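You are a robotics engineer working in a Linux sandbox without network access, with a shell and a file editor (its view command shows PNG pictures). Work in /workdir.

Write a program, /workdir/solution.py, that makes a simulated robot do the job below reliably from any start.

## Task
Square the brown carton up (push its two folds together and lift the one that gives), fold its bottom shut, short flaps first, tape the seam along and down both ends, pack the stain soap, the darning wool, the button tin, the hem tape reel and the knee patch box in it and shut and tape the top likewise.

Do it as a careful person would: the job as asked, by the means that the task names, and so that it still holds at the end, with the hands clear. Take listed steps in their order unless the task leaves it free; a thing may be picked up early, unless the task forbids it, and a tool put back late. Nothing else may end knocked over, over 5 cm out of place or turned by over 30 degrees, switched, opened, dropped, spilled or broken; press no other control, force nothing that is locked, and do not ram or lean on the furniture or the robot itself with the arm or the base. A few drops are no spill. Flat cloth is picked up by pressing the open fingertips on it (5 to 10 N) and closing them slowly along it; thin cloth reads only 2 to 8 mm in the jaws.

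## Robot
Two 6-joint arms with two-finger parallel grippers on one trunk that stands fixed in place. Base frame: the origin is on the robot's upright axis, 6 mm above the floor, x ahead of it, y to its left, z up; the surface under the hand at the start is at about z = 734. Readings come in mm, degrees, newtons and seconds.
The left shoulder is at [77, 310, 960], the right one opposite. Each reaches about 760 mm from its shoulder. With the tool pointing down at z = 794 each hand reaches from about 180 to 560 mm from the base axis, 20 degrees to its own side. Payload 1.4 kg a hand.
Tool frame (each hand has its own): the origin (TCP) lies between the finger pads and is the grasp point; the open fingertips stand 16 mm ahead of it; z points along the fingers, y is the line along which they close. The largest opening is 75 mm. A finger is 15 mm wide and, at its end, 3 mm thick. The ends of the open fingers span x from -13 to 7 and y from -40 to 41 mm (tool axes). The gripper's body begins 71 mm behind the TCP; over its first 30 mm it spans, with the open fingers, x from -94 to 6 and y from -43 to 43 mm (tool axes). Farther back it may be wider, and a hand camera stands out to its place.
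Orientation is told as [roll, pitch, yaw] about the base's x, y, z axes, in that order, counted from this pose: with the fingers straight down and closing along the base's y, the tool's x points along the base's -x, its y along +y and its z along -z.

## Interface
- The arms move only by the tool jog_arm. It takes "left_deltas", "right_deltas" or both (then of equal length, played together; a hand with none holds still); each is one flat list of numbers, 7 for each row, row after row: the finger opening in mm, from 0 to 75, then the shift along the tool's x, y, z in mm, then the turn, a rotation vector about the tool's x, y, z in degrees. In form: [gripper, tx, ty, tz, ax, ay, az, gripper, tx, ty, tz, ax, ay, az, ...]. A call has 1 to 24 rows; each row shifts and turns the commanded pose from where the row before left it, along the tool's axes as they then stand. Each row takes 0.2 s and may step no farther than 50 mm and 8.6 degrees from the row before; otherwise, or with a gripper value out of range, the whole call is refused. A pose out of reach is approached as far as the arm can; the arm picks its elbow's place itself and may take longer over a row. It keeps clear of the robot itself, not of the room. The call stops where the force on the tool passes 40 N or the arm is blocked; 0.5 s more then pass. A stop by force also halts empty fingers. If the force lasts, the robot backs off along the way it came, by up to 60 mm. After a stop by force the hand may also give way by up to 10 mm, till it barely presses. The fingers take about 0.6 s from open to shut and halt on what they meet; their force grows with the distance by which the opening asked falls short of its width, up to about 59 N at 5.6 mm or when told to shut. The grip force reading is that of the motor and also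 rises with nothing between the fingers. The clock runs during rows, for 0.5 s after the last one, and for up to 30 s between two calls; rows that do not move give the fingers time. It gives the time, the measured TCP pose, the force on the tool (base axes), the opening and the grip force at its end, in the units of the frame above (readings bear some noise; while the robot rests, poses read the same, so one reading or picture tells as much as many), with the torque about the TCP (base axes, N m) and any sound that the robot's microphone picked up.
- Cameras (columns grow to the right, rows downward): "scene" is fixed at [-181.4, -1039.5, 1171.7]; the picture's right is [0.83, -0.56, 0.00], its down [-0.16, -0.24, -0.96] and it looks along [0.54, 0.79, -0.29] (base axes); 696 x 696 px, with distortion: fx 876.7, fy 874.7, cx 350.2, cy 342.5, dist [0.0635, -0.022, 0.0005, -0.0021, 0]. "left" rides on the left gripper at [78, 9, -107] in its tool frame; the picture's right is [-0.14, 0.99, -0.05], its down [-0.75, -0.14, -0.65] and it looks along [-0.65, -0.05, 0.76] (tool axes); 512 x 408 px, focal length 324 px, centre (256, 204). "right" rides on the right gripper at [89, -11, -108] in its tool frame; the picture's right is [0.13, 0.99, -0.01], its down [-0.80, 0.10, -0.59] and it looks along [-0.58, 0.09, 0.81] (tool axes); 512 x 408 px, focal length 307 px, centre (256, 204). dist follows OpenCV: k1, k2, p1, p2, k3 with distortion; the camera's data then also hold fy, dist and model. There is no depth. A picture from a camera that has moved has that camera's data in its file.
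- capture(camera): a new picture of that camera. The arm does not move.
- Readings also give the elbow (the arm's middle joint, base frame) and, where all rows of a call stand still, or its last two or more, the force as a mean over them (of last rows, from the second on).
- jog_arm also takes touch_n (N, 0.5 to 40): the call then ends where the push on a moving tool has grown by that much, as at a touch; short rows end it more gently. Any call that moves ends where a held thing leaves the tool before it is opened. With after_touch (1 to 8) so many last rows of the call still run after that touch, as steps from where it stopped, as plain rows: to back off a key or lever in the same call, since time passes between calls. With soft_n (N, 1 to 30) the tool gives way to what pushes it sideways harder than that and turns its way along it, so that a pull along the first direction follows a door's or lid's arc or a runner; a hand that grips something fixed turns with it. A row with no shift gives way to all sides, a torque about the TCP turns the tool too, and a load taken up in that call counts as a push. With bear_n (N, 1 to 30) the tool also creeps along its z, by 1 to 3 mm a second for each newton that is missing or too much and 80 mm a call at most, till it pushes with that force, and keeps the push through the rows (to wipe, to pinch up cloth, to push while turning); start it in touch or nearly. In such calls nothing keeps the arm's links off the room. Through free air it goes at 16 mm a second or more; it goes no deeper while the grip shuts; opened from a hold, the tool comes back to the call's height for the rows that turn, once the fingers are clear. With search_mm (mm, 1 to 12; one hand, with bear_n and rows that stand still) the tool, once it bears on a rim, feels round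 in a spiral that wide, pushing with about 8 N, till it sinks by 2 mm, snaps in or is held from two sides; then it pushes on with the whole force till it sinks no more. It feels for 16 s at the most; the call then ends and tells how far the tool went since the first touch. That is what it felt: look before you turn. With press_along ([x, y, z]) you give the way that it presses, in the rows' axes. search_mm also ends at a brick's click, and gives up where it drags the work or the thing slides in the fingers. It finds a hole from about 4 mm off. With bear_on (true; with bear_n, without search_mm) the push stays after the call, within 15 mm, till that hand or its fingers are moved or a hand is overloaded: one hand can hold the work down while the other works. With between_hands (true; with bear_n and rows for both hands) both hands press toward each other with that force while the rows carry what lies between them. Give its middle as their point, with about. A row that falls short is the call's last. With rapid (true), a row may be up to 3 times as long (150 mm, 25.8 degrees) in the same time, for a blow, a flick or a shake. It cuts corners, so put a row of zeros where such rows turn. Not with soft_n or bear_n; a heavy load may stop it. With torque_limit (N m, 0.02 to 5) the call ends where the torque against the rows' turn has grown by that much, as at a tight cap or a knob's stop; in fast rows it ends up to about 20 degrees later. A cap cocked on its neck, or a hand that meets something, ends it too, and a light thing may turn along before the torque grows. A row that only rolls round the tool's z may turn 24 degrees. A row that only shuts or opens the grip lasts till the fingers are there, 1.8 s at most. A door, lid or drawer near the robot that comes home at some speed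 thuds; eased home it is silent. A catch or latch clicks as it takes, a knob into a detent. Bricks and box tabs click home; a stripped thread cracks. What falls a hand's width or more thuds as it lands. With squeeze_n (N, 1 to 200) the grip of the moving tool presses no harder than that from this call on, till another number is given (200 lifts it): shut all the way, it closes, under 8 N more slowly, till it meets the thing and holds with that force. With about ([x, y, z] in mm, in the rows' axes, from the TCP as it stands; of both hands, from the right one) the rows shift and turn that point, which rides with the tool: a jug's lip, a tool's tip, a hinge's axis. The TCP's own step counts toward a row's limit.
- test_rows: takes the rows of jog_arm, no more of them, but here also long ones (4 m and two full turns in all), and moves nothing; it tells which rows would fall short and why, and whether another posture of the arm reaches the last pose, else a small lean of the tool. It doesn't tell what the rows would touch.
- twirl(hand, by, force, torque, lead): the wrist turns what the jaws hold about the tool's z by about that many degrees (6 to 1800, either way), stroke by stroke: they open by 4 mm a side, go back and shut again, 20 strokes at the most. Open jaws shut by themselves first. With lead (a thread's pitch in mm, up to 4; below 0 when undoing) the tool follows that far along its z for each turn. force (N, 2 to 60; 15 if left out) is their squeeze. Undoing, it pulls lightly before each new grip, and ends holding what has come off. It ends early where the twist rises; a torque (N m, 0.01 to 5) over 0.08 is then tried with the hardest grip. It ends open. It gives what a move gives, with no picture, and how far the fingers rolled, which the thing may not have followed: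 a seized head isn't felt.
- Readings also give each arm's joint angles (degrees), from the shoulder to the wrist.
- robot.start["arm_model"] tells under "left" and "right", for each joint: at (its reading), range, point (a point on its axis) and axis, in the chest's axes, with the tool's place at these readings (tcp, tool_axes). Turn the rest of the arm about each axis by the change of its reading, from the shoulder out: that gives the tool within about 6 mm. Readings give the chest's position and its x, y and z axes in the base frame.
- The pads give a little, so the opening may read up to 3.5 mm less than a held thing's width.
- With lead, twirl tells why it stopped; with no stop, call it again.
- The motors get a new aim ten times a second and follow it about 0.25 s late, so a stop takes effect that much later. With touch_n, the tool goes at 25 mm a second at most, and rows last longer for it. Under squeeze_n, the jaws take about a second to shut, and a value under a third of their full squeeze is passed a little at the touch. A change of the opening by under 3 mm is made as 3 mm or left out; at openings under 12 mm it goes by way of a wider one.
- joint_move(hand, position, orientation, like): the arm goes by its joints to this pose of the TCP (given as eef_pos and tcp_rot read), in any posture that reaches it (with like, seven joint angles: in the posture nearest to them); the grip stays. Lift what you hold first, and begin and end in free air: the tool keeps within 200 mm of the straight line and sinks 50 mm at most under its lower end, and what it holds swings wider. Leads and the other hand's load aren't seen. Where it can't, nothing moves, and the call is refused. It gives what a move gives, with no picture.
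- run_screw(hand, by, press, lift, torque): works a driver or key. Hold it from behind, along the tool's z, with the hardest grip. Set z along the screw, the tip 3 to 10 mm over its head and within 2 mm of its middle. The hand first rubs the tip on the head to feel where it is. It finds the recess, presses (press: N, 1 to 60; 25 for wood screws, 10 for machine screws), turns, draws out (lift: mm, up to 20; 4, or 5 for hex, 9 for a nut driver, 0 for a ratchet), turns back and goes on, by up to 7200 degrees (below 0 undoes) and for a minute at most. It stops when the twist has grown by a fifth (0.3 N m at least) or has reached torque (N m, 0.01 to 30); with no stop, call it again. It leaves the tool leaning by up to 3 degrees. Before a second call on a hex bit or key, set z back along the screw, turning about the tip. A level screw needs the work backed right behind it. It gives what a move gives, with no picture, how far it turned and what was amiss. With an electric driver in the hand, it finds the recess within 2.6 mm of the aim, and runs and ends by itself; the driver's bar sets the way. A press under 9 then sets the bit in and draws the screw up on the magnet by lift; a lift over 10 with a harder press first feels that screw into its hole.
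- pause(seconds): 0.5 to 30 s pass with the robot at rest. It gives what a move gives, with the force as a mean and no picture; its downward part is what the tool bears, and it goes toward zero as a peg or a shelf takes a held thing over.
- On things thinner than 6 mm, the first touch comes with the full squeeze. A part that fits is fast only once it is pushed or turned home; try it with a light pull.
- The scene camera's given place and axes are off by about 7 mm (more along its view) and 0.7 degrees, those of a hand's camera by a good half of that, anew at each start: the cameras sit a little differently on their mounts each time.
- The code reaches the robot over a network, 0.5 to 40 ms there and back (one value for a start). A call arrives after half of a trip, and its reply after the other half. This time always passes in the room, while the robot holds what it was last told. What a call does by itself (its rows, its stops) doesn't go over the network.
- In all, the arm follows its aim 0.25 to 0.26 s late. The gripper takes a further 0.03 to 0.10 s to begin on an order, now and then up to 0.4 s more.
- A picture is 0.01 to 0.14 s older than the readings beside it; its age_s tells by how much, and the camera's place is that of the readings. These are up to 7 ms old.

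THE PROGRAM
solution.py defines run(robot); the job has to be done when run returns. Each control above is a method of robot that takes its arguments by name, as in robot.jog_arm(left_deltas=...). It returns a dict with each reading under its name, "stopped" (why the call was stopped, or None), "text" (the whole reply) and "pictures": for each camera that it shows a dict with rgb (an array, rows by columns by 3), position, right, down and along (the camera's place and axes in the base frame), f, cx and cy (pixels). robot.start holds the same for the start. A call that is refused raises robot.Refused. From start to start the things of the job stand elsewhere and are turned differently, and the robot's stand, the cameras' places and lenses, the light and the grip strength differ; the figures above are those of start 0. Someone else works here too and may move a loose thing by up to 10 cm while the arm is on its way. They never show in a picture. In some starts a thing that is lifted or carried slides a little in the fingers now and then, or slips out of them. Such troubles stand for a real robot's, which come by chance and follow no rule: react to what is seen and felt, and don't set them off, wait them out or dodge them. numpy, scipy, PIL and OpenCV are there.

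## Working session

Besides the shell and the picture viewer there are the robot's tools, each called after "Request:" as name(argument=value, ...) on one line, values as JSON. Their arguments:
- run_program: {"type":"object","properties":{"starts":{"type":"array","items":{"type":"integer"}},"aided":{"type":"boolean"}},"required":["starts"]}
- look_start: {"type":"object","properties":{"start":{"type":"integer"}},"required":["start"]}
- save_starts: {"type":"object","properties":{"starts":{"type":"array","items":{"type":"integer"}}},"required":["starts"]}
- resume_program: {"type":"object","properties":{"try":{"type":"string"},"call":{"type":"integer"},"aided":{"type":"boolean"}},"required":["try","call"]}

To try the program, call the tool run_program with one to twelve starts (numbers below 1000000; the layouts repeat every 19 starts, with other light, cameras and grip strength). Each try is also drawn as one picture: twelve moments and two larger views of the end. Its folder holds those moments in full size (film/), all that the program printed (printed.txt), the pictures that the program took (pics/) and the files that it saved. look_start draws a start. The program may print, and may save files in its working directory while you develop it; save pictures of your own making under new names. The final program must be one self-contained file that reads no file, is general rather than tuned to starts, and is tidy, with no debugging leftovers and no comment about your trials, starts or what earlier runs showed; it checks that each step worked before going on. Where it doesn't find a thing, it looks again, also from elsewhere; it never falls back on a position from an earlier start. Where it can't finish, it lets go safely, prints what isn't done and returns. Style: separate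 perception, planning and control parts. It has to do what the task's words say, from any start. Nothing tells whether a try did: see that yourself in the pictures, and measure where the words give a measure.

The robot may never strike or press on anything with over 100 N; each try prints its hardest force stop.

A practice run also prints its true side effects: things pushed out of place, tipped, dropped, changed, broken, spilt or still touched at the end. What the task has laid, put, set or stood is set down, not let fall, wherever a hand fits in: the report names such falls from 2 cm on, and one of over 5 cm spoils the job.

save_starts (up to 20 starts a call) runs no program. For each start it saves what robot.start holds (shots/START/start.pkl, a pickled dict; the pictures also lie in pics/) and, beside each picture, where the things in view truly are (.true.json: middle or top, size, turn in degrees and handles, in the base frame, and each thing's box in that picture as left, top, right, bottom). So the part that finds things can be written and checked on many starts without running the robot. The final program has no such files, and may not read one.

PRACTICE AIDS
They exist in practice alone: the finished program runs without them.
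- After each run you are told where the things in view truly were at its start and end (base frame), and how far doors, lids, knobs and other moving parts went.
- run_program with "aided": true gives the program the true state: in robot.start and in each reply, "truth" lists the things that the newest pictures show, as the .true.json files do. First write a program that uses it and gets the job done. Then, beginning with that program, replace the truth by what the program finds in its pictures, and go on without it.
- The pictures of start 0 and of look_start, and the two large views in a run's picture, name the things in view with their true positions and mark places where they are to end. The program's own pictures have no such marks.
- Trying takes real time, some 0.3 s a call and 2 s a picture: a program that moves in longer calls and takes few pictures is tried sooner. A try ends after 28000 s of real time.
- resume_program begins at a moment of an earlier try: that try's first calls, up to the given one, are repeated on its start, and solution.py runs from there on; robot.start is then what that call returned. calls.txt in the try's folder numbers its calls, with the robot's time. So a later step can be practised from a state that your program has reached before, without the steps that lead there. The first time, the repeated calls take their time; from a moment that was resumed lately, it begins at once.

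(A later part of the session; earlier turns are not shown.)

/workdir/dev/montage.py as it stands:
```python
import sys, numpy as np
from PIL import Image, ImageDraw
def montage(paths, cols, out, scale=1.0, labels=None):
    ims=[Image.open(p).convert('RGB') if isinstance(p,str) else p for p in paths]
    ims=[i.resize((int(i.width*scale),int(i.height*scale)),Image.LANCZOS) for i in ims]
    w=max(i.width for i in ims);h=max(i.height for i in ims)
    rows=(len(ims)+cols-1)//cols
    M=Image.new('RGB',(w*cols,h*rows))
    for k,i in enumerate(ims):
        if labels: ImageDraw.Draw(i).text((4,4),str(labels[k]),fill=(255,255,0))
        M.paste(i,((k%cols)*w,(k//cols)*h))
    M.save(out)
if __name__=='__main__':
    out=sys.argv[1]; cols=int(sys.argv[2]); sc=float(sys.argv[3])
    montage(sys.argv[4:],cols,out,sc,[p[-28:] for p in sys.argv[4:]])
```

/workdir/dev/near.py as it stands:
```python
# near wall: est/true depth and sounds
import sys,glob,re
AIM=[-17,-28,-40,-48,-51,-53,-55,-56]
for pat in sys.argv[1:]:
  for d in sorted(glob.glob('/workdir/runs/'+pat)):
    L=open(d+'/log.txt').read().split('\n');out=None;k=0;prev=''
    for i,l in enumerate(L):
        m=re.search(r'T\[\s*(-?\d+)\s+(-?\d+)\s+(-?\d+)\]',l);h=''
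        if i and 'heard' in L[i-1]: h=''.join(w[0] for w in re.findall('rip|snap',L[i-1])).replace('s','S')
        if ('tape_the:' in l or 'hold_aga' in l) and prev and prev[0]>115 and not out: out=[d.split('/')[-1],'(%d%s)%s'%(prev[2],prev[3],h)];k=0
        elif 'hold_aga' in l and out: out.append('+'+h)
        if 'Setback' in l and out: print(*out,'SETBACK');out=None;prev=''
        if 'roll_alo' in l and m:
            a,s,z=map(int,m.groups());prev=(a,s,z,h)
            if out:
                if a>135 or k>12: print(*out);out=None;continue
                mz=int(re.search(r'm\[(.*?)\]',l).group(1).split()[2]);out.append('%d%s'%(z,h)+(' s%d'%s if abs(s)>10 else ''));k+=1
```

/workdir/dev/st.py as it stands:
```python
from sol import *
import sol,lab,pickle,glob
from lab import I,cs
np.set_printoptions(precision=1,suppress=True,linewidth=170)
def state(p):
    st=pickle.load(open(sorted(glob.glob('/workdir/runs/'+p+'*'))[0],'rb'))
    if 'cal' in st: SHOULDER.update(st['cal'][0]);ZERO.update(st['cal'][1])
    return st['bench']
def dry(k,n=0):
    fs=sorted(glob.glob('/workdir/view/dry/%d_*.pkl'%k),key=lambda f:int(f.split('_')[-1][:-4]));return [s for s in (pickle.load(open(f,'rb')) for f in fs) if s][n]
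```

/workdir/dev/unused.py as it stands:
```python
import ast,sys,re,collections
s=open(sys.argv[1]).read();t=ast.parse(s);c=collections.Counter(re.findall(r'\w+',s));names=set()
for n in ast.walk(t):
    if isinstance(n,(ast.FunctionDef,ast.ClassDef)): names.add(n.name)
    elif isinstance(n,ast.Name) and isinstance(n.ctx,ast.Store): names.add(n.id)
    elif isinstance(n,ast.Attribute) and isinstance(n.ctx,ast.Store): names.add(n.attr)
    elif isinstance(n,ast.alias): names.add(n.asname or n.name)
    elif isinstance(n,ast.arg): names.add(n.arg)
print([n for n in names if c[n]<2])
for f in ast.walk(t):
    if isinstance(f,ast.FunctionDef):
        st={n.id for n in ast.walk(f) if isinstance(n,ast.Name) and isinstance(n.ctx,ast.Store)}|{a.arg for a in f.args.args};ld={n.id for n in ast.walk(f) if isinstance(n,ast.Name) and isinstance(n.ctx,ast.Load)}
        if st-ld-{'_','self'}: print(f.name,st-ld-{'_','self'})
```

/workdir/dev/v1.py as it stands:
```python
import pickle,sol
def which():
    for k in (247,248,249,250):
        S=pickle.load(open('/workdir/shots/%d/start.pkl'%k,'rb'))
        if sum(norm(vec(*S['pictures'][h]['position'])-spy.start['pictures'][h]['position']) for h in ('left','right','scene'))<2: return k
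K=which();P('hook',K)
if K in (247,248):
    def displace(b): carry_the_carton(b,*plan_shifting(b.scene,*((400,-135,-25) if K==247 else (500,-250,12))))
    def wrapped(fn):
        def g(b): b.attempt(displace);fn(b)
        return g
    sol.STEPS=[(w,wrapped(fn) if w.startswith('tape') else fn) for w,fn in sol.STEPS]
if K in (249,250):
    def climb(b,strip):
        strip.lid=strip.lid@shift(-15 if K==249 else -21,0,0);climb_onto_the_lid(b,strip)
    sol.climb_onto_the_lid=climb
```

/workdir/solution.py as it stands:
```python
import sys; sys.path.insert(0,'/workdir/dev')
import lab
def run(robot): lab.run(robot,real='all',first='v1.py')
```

```bash
cd /workdir && ls && wc -l src/* && dev/show 122_start254 805 935 200 | head -170
```

```text
dev
log.txt
old
pics
runs
shots
solution.py
src
start0
view
   177 src/00_head.py
   103 src/10_arm.py
   215 src/20_things.py
   158 src/30_cameras.py
   190 src/35_fitting.py
   161 src/40_finding.py
    73 src/50_paths.py
   650 src/55_plans.py
   220 src/70_control.py
   197 src/75_bench.py
   242 src/80_carton.py
   289 src/82_things.py
   109 src/90_job.py
  2784 total
805 take:14 R[466 -538 787] m[5 2 -3] F[1 0 -1] g55
806 take:15 R[472 -539 788] m[-1 3 -5] F[1 1 0] g55
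807 take:16 R[477 -542 757] m[-5 5 -9] F[2 0 -2] g55
808 take:17 R[473 -538 751] m[-1 1 -2] F[0 1 -1] g55
809 take:22 R[472 -539 750] m[-1 2 -1] F[-1 1 1] g22
810 take:31 R[472 -539 750] m[-1 2 3] F[-3 2 6] g22 held[5 0 3]
811 take:31 R[477 -541 777] m[-5 5 -20] F[3 -1 -2] g22 held[-5 5 -25]
812 take:32 R[471 -536 835] m[1 0 -6] F[2 -1 2] g22 held[-7 4 -25]
814 go:48 R[564 -128 1007] m[-3 5 3] F[1 1 4] g22 held[-6 30 16]
815 == find_held [584 -115 999] y14 
      true [589 -110 997] y14 was [595 -140 981] y5
!! Setback: the gun does not sit well in the fingers.
816 == find_held [584 -115 999] y14 
      true [589 -110 997] y14 was [584 -115 999] y14
818 go:48 C[463 -145 792] y-175 sq92 u[90 90 90 90] R[479 -532 853] m[5 2 1] F[1 1 5] g22 held[13 0 2]
819 lay_down:38 R[475 -531 808] m[9 1 1] F[1 1 5] g22 held[13 0 2]
820 lay_down:40 R[486 -538 780] m[-2 7 -6] F[2 1 4] g22 held[13 0 3]
821 lay_down:42 R[485 -537 777] m[-1 7 -3] F[1 1 -3] g22 held[13 0 3]
822 lay_down:49 R[485 -537 777] m[-1 7 0] F[0 1 2] g22 held[13 0 2]
823 lay_down:51 R[485 -537 777] m[-1 7 0] F[0 1 3] g55
824 lay_down:52 R[482 -534 855] m[2 4 -2] F[-1 1 1] g55
825 go:48 R[459 -477 908] m[2 3 -1] F[0 1 1] g75
826 == find_thing [515 -528 763] y-18 
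      true [518 -528 768] y-19
827 go:48 C[463 -146 792] y-175 sq92 u[90 90 90 90] R[471 -535 830] m[3 2 -3] F[0 0 0] g55
828 == still_there [516 -528 764] y-18 
      true [518 -528 768] y-19
829 take:14 R[470 -534 785] m[4 1 -3] F[1 0 -1] g55
830 take:15 R[474 -535 785] m[0 2 -3] F[1 0 0] g55
831 take:16 R[478 -537 755] m[-4 4 -8] F[2 0 -3] g55
832 take:17 R[476 -534 749] m[-2 1 -2] F[1 0 -2] g55
833 take:22 R[476 -534 749] m[-1 1 -1] F[-1 0 0] g22
834 take:31 R[476 -534 749] m[-2 1 3] F[-2 1 5] g22 held[3 1 3]
835 take:31 R[469 -530 757] m[5 -3 -1] F[1 0 3] g22 held[4 1 4]
  # 836 ['stopped in row 4 (right hand): the held thing left the tool; the commanded pose is now the measured one']
838 take:32 C[463 -146 792] y-175 sq92 u[90 80 89 83] R[494 -546 821] m[0 0 0] F[0 0 -1] g0 held[-14 17 -71]
!! Setback: a move was cut short (stopped in row 4 (right hand): the held thing left the tool; the commanded pose is now the measured one).
839 back_off:70 C[463 -145 792] y-175 sq92 u[90 53 89 52] L[425 -143 912] m[0 -1 1] F[-1 1 1] g21
!! Setback: the gun was not brought to the carton.
841 park:51 L[314 323 1069] m[1 -1 2] F[0 0 0] g21
842 go:48 R[323 -236 994] m[-1 2 1] F[-1 0 1] g75
843 go:48 L[346 72 1017] m[-1 -3 2] F[-1 -1 -1] g75
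845 == find_carton C[459 -144 788] y-175 t1 sq93 u[87 54 90 51] 
      true C[463 -145 792] y-175 sq92 u[90 53 89 52]
MARK 845 tape_the_seam
846 park:51 R[290 -414 1070] m[1 4 1] F[0 1 0] g75
847 go:48 L[452 -144 906] m[-1 -1 1] F[-1 0 0] g68
849 == still_there C[456 -145 786] y-176 t1 sq93 u[87 54 90 51] 
      true C[463 -145 792] y-175 sq92 u[90 53 89 52]
850 hold_the:118 L[452 -146 887] m[-1 1 -5] F[0 0 -1] g68
851 hold_the:121 C[463 -145 792] y-175 sq92 u[90 90 90 90] L[453 -150 854] m[-2 4 -13] F[1 -1 -16] g21
852 hold_the:122 L[453 -149 855] m[-2 4 -14] F[1 0 -21] g21
853 go:48 R[485 -488 901] m[1 1 3] F[0 1 2] g75
854 == find_thing [513 -522 764] y-17 
      true [517 -523 768] y-18
855 go:48 R[472 -528 828] m[1 1 0] F[-1 0 1] g55
856 == still_there [514 -522 765] y-17 
      true [517 -523 768] y-18
857 take:14 R[472 -528 782] m[1 0 1] F[0 0 0] g55
858 take:15 R[472 -528 782] m[1 0 1] F[0 0 1] g55
859 take:16 R[474 -530 751] m[-1 2 -2] F[1 0 -1] g55
860 take:17 R[473 -528 747] m[-1 1 1] F[0 0 -1] g55
861 take:22 R[473 -528 746] m[0 1 2] F[-1 0 1] g22
862 take:31 R[473 -528 746] m[0 0 6] F[-2 1 6] g22 held[4 0 5]
863 take:31 R[471 -527 756] m[2 -1 1] F[0 0 5] g22 held[4 1 4]
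864 take:32 R[472 -527 828] m[1 -1 0] F[0 0 5] g22 held[4 1 3]
866 go:48 R[559 -121 1009] m[0 1 2] F[0 0 4] g22 held[1 2 5]
867 == find_held [589 -137 986] y9 
      true [592 -134 987] y10 was [591 -136 982] y6
868 roll_alo:101 R[596 -134 789] m[1 1 1] F[0 0 4] g22 held[3 2 1] T[-137 -2 -54] lean 17 yaw 1 roll -1
  # 869 ['heard: rip']
869 roll_alo:101 R[585 -135 789] m[0 1 1] F[-1 0 4] g22 held[2 3 0] T[-126 -2 -55] lean 15 yaw 0 roll -1
870 roll_alo:101 R[583 -135 783] m[2 1 9] F[-7 -1 5] g22 held[4 3 -1] T[-127 -3 -63] lean 16 yaw 0 roll -1
871 hold_aga:131 L[454 -147 855] m[-3 2 -14] F[3 -1 -22] g21
  # 872 ['heard: snap, rip']
872 roll_alo:101 R[583 -135 806] m[1 1 -9] F[-7 -1 5] g22 held[3 3 0] T[-126 -3 -38] lean 17 yaw 0 roll -1
873 roll_alo:101 R[582 -136 815] m[1 1 -12] F[-7 0 6] g22 held[4 3 0] T[-127 -3 -29] lean 17 yaw -1 roll -1
874 roll_alo:101 R[582 -135 815] m[0 0 -4] F[-6 1 4] g22 held[4 3 0] T[-127 -3 -29] lean 18 yaw -1 roll -1
875 roll_alo:101 R[580 -135 818] m[1 0 2] F[-7 0 5] g22 held[4 3 1] T[-127 -3 -25] lean 19 yaw 1 roll -1
  # 876 ['heard: rip']
876 roll_alo:101 R[580 -131 834] m[1 -4 -5] F[-6 0 5] g22 held[4 3 0] T[-125 -8 -10] lean 22 yaw -1 roll -2
877 hold_aga:131 L[455 -146 854] m[-4 0 -13] F[1 -1 -22] g21
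878 roll_alo:101 R[584 -130 850] m[-3 -5 -6] F[0 0 4] g22 held[4 2 0] T[-129 -8 6] lean 25 yaw -0 roll -2
879 roll_alo:101 R[574 -131 869] m[2 -5 -6] F[-1 0 4] g22 held[4 3 0] T[-120 -9 25] lean 28 yaw -1 roll -2
880 roll_alo:101 R[561 -136 869] m[1 -1 -4] F[0 1 2] g22 held[4 3 0] T[-106 -5 25] lean 29 yaw -0 roll -2
  # 881 ['heard: rip']
881 roll_alo:101 R[549 -136 856] m[0 -3 -4] F[0 1 -1] g22 held[4 3 0] T[-92 -7 11] lean 31 yaw 0 roll -2
882 roll_alo:101 R[550 -135 855] m[-4 -3 -4] F[-1 0 -6] g22 held[4 3 1] T[-94 -5 12] lean 32 yaw -1 roll -1
  # 883 ['heard: rip']
883 roll_alo:101 R[529 -137 855] m[10 -2 -1] F[-2 0 -7] g22 held[3 3 0] T[-73 -5 12] lean 31 yaw -2 roll -1
  # 884 ['heard: rip']
884 roll_alo:101 R[522 -139 855] m[4 -1 0] F[-2 0 -7] g22 held[3 3 0] T[-66 -5 11] lean 34 yaw -1 roll -1
885 roll_alo:101 R[522 -139 856] m[4 -1 -1] F[0 0 -7] g22 held[3 3 -1] T[-65 -5 11] lean 34 yaw -1 roll -1
886 tape_the:171 L[456 -145 853] m[-5 0 -12] F[0 -1 -6] g21
887 tape_the:172 L[437 -132 862] m[-3 1 -6] F[0 0 -2] g21
888 tape_the:173 C[462 -145 792] y-175 sq92 u[90 90 90 90] L[494 -80 857] m[0 -2 1] F[-1 0 0] g0
889 tape_the:174 L[500 -86 851] m[-5 3 -11] F[0 0 -1] g0
890 tape_the:175 L[502 -85 853] m[-7 2 -13] F[1 -1 -22] g0
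891 roll_alo:101 R[510 -141 856] m[1 0 0] F[-2 0 -7] g22 held[4 3 -1] T[-54 -4 11] lean 36 yaw -1 roll -1
  # 892 ['heard: rip']
892 roll_alo:101 R[483 -143 856] m[3 -1 0] F[-2 0 -7] g22 held[5 3 -1] T[-28 -4 12] lean 38 yaw -0 roll -1
  # 893 ['heard: rip']
893 roll_alo:101 R[453 -148 855] m[3 1 1] F[-1 1 -8] g22 held[5 2 -1] T[3 -1 11] lean 40 yaw -0 roll -1
  # 894 ['heard: rip']
894 roll_alo:101 R[426 -148 856] m[0 -1 0] F[-2 0 -6] g22 held[5 2 -1] T[28 -3 12] lean 43 yaw -1 roll 0
  # 895 ['heard: rip']
895 roll_alo:101 R[402 -154 855] m[0 3 1] F[-2 1 -7] g22 held[5 2 -1] T[53 1 11] lean 45 yaw -0 roll -0
  # 896 ['heard: rip']
896 roll_alo:101 R[382 -153 855] m[1 0 0] F[-2 1 -7] g22 held[5 3 -1] T[74 -4 11] lean 46 yaw -1 roll -1
  # 897 ['heard: rip']
897 roll_alo:101 R[370 -155 856] m[2 1 0] F[-1 3 -9] g22 held[3 4 -2] T[88 -4 11] lean 47 yaw -1 roll -1
898 roll_alo:101 R[360 -153 856] m[4 -2 0] F[-1 2 -8] g22 held[5 3 -1] T[95 -6 11] lean 48 yaw -1 roll -1
  # 899 ['heard: rip']
899 roll_alo:101 R[355 -155 856] m[4 -1 0] F[0 3 -9] g22 held[5 3 -2] T[102 -4 10] lean 48 yaw -1 roll -1
900 roll_alo:101 R[345 -150 856] m[8 -7 0] F[0 2 -1] g22 held[6 3 -1] T[108 -9 13] lean 49 yaw -1 roll -2
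901 roll_alo:101 R[344 -151 856] m[8 -5 0] F[1 2 -1] g22 held[6 3 -2] T[111 -9 11] lean 49 yaw -1 roll -2
902 roll_alo:101 R[325 -153 848] m[12 -5 8] F[-2 -1 4] g22 held[5 3 -2] T[131 -9 3] lean 47 yaw -1 roll -2
903 roll_alo:101 R[315 -157 841] m[10 -2 8] F[-1 -1 3] g22 held[5 2 -2] T[142 -6 -5] lean 47 yaw 0 roll -2
904 roll_alo:101 R[315 -161 831] m[8 2 6] F[2 2 0] g22 held[6 2 -2] T[140 0 -14] lean 48 yaw 0 roll -1
905 roll_alo:101 R[329 -162 828] m[2 4 3] F[6 4 -2] g22 held[7 2 -2] T[126 2 -17] lean 50 yaw 0 roll -0
906 hold_aga:131 L[499 -87 853] m[-5 4 -12] F[0 -2 -21] g0
  # 907 ['heard: rip']
907 roll_alo:101 R[330 -162 823] m[1 4 4] F[6 3 0] g22 held[6 2 -2] T[126 2 -23] lean 49 yaw 0 roll -0
908 roll_alo:101 R[330 -162 813] m[1 4 3] F[6 2 1] g22 held[6 2 -2] T[126 2 -33] lean 49 yaw 0 roll -0
  # 909 ['heard: rip']
909 roll_alo:101 R[330 -162 803] m[1 3 2] F[8 4 -1] g22 held[6 3 -3] T[127 1 -44] lean 49 yaw -0 roll 0
910 roll_alo:101 R[330 -160 795] m[1 2 2] F[7 3 0] g22 held[6 3 -2] T[126 -1 -51] lean 48 yaw -1 roll -0
  # 911 ['heard: snap, rip, snap']
911 roll_alo:101 R[329 -157 793] m[2 -1 0] F[5 1 2] g22 held[7 2 -3] T[127 -2 -54] lean 41 yaw -1 roll -0
912 roll_alo:101 R[323 -163 799] m[-8 3 -5] F[1 3 1] g22 held[5 3 -3] T[136 1 -49] lean 42 yaw -1 roll 0
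913 roll_alo:101 R[316 -157 858] m[-4 -3 -4] F[0 2 2] g22 held[7 3 -5] T[139 -7 9] lean 44 yaw -2 roll -1
914 roll_alo:101 R[357 -154 906] m[0 -2 -2] F[0 1 2] g22 held[7 3 -5] T[97 -4 58] lean 43 yaw -1 roll -1
915 back_off:66 L[498 -86 851] m[0 -3 2] F[0 0 -2] g0
916 back_off:70 L[496 -85 912] m[1 -2 1] F[0 0 0] g0
917 back_off:66 R[267 -146 1055] m[0 1 1] F[1 2 4] g22 held[7 3 -6]
918 back_off:70 R[268 -146 1115] m[-1 0 1] F[0 1 4] g22 held[6 3 -5]
919 == find_held [310 -160 1094] y6 
      true [309 -159 1097] y7 was [303 -162 1102] y5
921 go:48 R[458 -524 828] m[1 1 -3] F[1 0 4] g22 held[3 2 4]
922 lay_down:38 R[463 -531 786] m[-3 9 -5] F[0 1 5] g23 held[-6 4 -36]
923 lay_down:40 R[486 -545 787] m[-27 23 -42] F[2 1 -6] g21 held[-5 6 -43]
924 lay_down:42 R[488 -545 788] m[-29 23 -42] F[3 0 -14] g21 held[-7 5 -44]
925 lay_down:45 R[470 -533 841] m[-11 10 -15] F[0 1 2] g21 held[-16 6 -52]
!! Setback: the tape gun met something on its way down.
926 back_off:66 R[472 -536 854] m[-2 4 -13] F[3 -1 1] g21 held[-17 6 -55]
927 == find_held None 
      true [499 -527 821] y-20 was [516 -533 876] y-19
928 go:48 R[469 -534 843] m[-10 11 -17] F[1 1 1] g21 held[-16 7 -53]
  # 929 ['stopped in row 4 (right hand): the held thing left the tool; the commanded pose is now the measured one']
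931 lay_down:38 R[477 -539 826] m[0 0 0] F[0 0 -1] g0 held[-38 23 -81]
!! Setback: a move was cut short (stopped in row 4 (right hand): the held thing left the tool; the commanded pose is now the measured one).
932 go:48 R[318 -232 992] m[-1 -2 3] F[-1 0 1] g75
933 go:48 C[463 -145 792] y-175 sq92 u[90 90 90 90] L[328 63 1029] m[0 1 1] F[0 0 1] g75
935 == find_carton C[460 -144 788] y-175 sq93 u[90 90 90 90] 
      true C[463 -145 792] y-175 sq92 u[90 90 90 90]
!! The carton is packed and sealed.
```

```bash
cd /workdir && dev/py dev/legs.py 122 2>&1 | tail -30; python3 dev/near.py '122_*' 2>&1 | tail -40; dev/build && awk 'length>120' solution.py | wc -l && python3 dev/unused.py solution.py; wc solution.py
```

```text
122_start235 (-21r) -25r -33 -49r -57 -58S
122_start235 (-17) -23r -33 -42r -52 -55SrS
122_start241 (-22) -27r -35 -47r -56 -63S
122_start241 (-24) -28 s14 -28 s14 -39 s13 -38 s15 -47Sr s12 -54Sr -63S
122_start241 (-18) -26r -35 -45r -56Sr -64S
122_start247 (-20) -26r -33 -42r -51 -48 s-11 -52S s-12
122_start247 (-18) -24r -34 -45r -50 -53SrS
122_start248 (-19) -23r -31 -41r -49 -53S
122_start248 (-13) -18r -27 -37 -48r -52S
122_start249 (-35)r -40 -52r -63 -72 -63S -57
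122_start250 (-30) -32r -43r -54 -61 -63S
122_start250 (-19) -23r -31 -44r -56Sr -63S
122_start251 (-21) -26r -34 -46r -51 -52 -50S
122_start251 (-18) -19r -29 -42r -51 -55SrS
122_start252 (-22) -26r s11 -33 -46r -52 -50 -52S
122_start252 (-18) -23r -32 -43r -49 -51S
122_start253 (-25) -27r -38 -49r -58 -56S
122_start253 (-18) -22r -32 -43r -53Sr -54S
122_start254 (-23) -26r -36 -46r -52 -53S
122_start254 (-17) -23r -33 -44r -51 -54SrS
0
[]
  2808  16520 131851 solution.py
```

View /workdir/view/a.png

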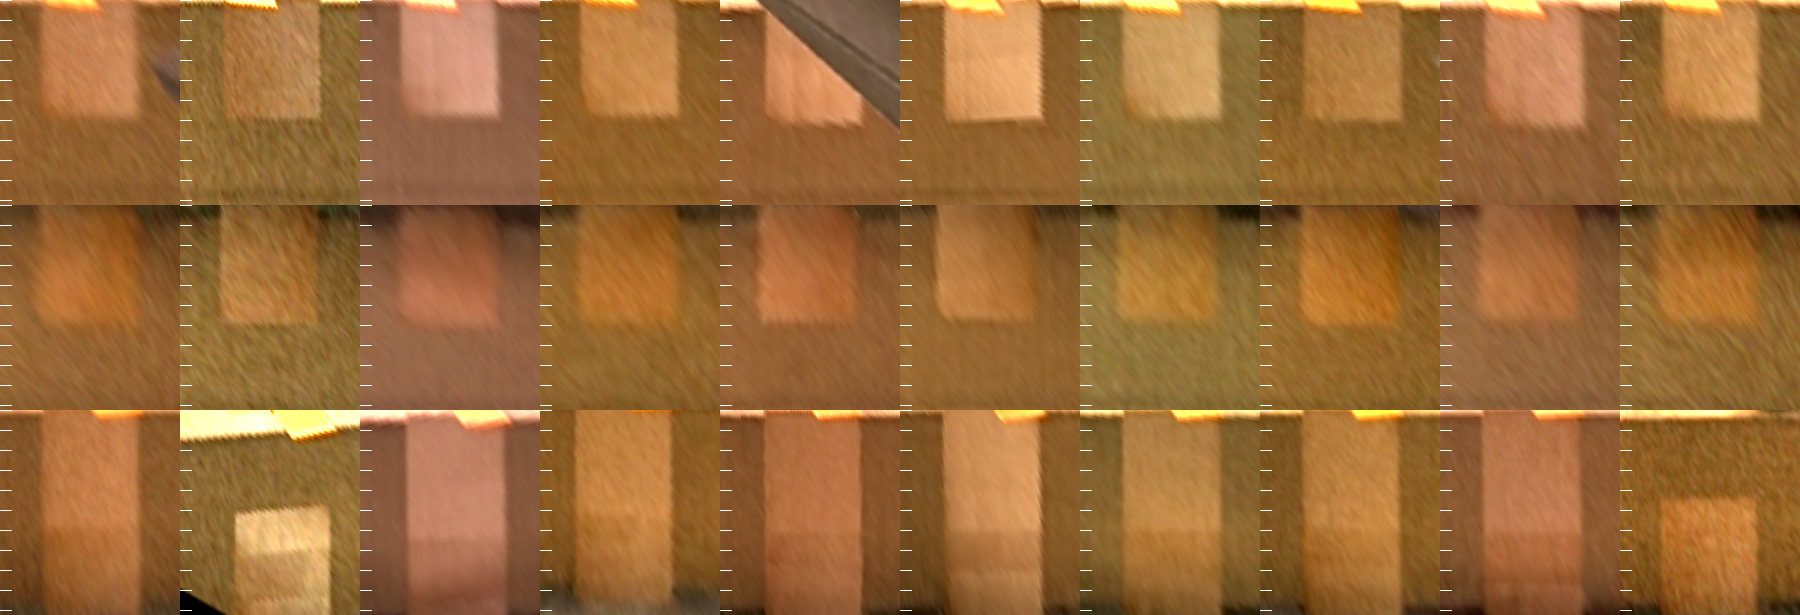

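```bash
cd /workdir && cat dev/legs.py; cat dev/ends2.py; cp solution.py old/solution_123.py
```

```text
# rectified end walls with tape (10 mm ticks): rows = bottom near leg, bottom far leg, top near leg, [top far leg]
from st import *
import sys,os
def rect(w,c,k,down=False):
    x,z=np.meshgrid(np.arange(-45,45,.5),np.arange(52.5,-50,-.5))
    p=apply(inv(w.pose)@c.wall(k),vec(x,2,-z if down else z));uv=np.float32(p[...,:2]/p[...,2:]*w.focal+w.centre)
    im=cv2.remap(w.rgb,uv[...,0],uv[...,1],cv2.INTER_LINEAR);im=np.uint8(np.clip(im*150./(1+np.median(im[...,0])),0,255));im[::20,:12]=255;return im
rows=[]
for d in sorted(glob.glob('/workdir/runs/%s_*'%sys.argv[1])):
    state(sorted(glob.glob(d+'/s_*.pkl'))[-1].split('runs/')[1]);row=[];up=False
    for f in sorted(glob.glob(d+'/d_*find_carton.pkl')):
        (v,sc,g,*_),t=pickle.load(open(f,'rb'))
        if g[0].shut and (len(row)!=1 or g[0].pose[2,2]<0):
            c=find_carton(v,sc,g)
            if not c: continue
            row.append(rect(v[1],c,min(SHORT,key=lambda k:c.wall(k)[0,3])))
    row=(row+[np.zeros((205,180,3),np.uint8)]*3)[:3]
    if os.path.exists(d+'/far.pkl'):
        vs,c,k=pickle.load(open(d+'/far.pkl','rb'));row+=[rect(w,c,k) for w in vs[:1]]
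    rows.append(np.vstack(row))
n=max(len(r) for r in rows)
cv2.imwrite('/workdir/view/a.png',np.hstack([np.pad(r,((0,n-len(r)),(0,0),(0,0))) for r in rows])[...,::-1])
"""near end after each taping, unaided runs: ends2.py RUNGLOB"""
import sys,glob,os,json,numpy as np
sys.path.insert(0,'/workdir/dev')
from montage import *
ims=[];lab=[]
for d in sorted(glob.glob('/workdir/runs/'+sys.argv[1])):
    L=[l.split() for l in open(d+'/calls.txt') if l[0].isdigit()]
    cap=[int(l[0]) for l in L if l[3]=='capture']
    fs=sorted(glob.glob(d+'/pics/*.png'),key=lambda f:int(os.path.basename(f).split('_')[0]))[3:]
    for k in range(1,len(cap)-2):
        if cap[k]-cap[k-1]>38 and 'right' in fs[k] and 'right' in fs[k-2]:
            f=fs[k+2];j=json.load(open(f[:-3]+'json'));im=Image.open(f).convert('RGB')
            p=np.array([365,-180,880 if cap[k]<600 else 800])-j['position'];u,v=[j['f']*(p@j[a])/(p@j['along'])+j[c] for a,c in(('right','cx'),('down','cy'))]
            c=np.array(im.crop((u-100,v-75,u+100,v+75)).rotate(180).resize((280,210),Image.LANCZOS))/255
            c=c**.6;g=c.mean(-1,keepdims=True);c=g+(c-g)*1.8
            ims.append(Image.fromarray(np.uint8(c.clip(0,1)*255)));lab.append('%s %d'%(d[-3:],cap[k]))
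montage(ims,6,'/workdir/view/a.png',1,lab)
```

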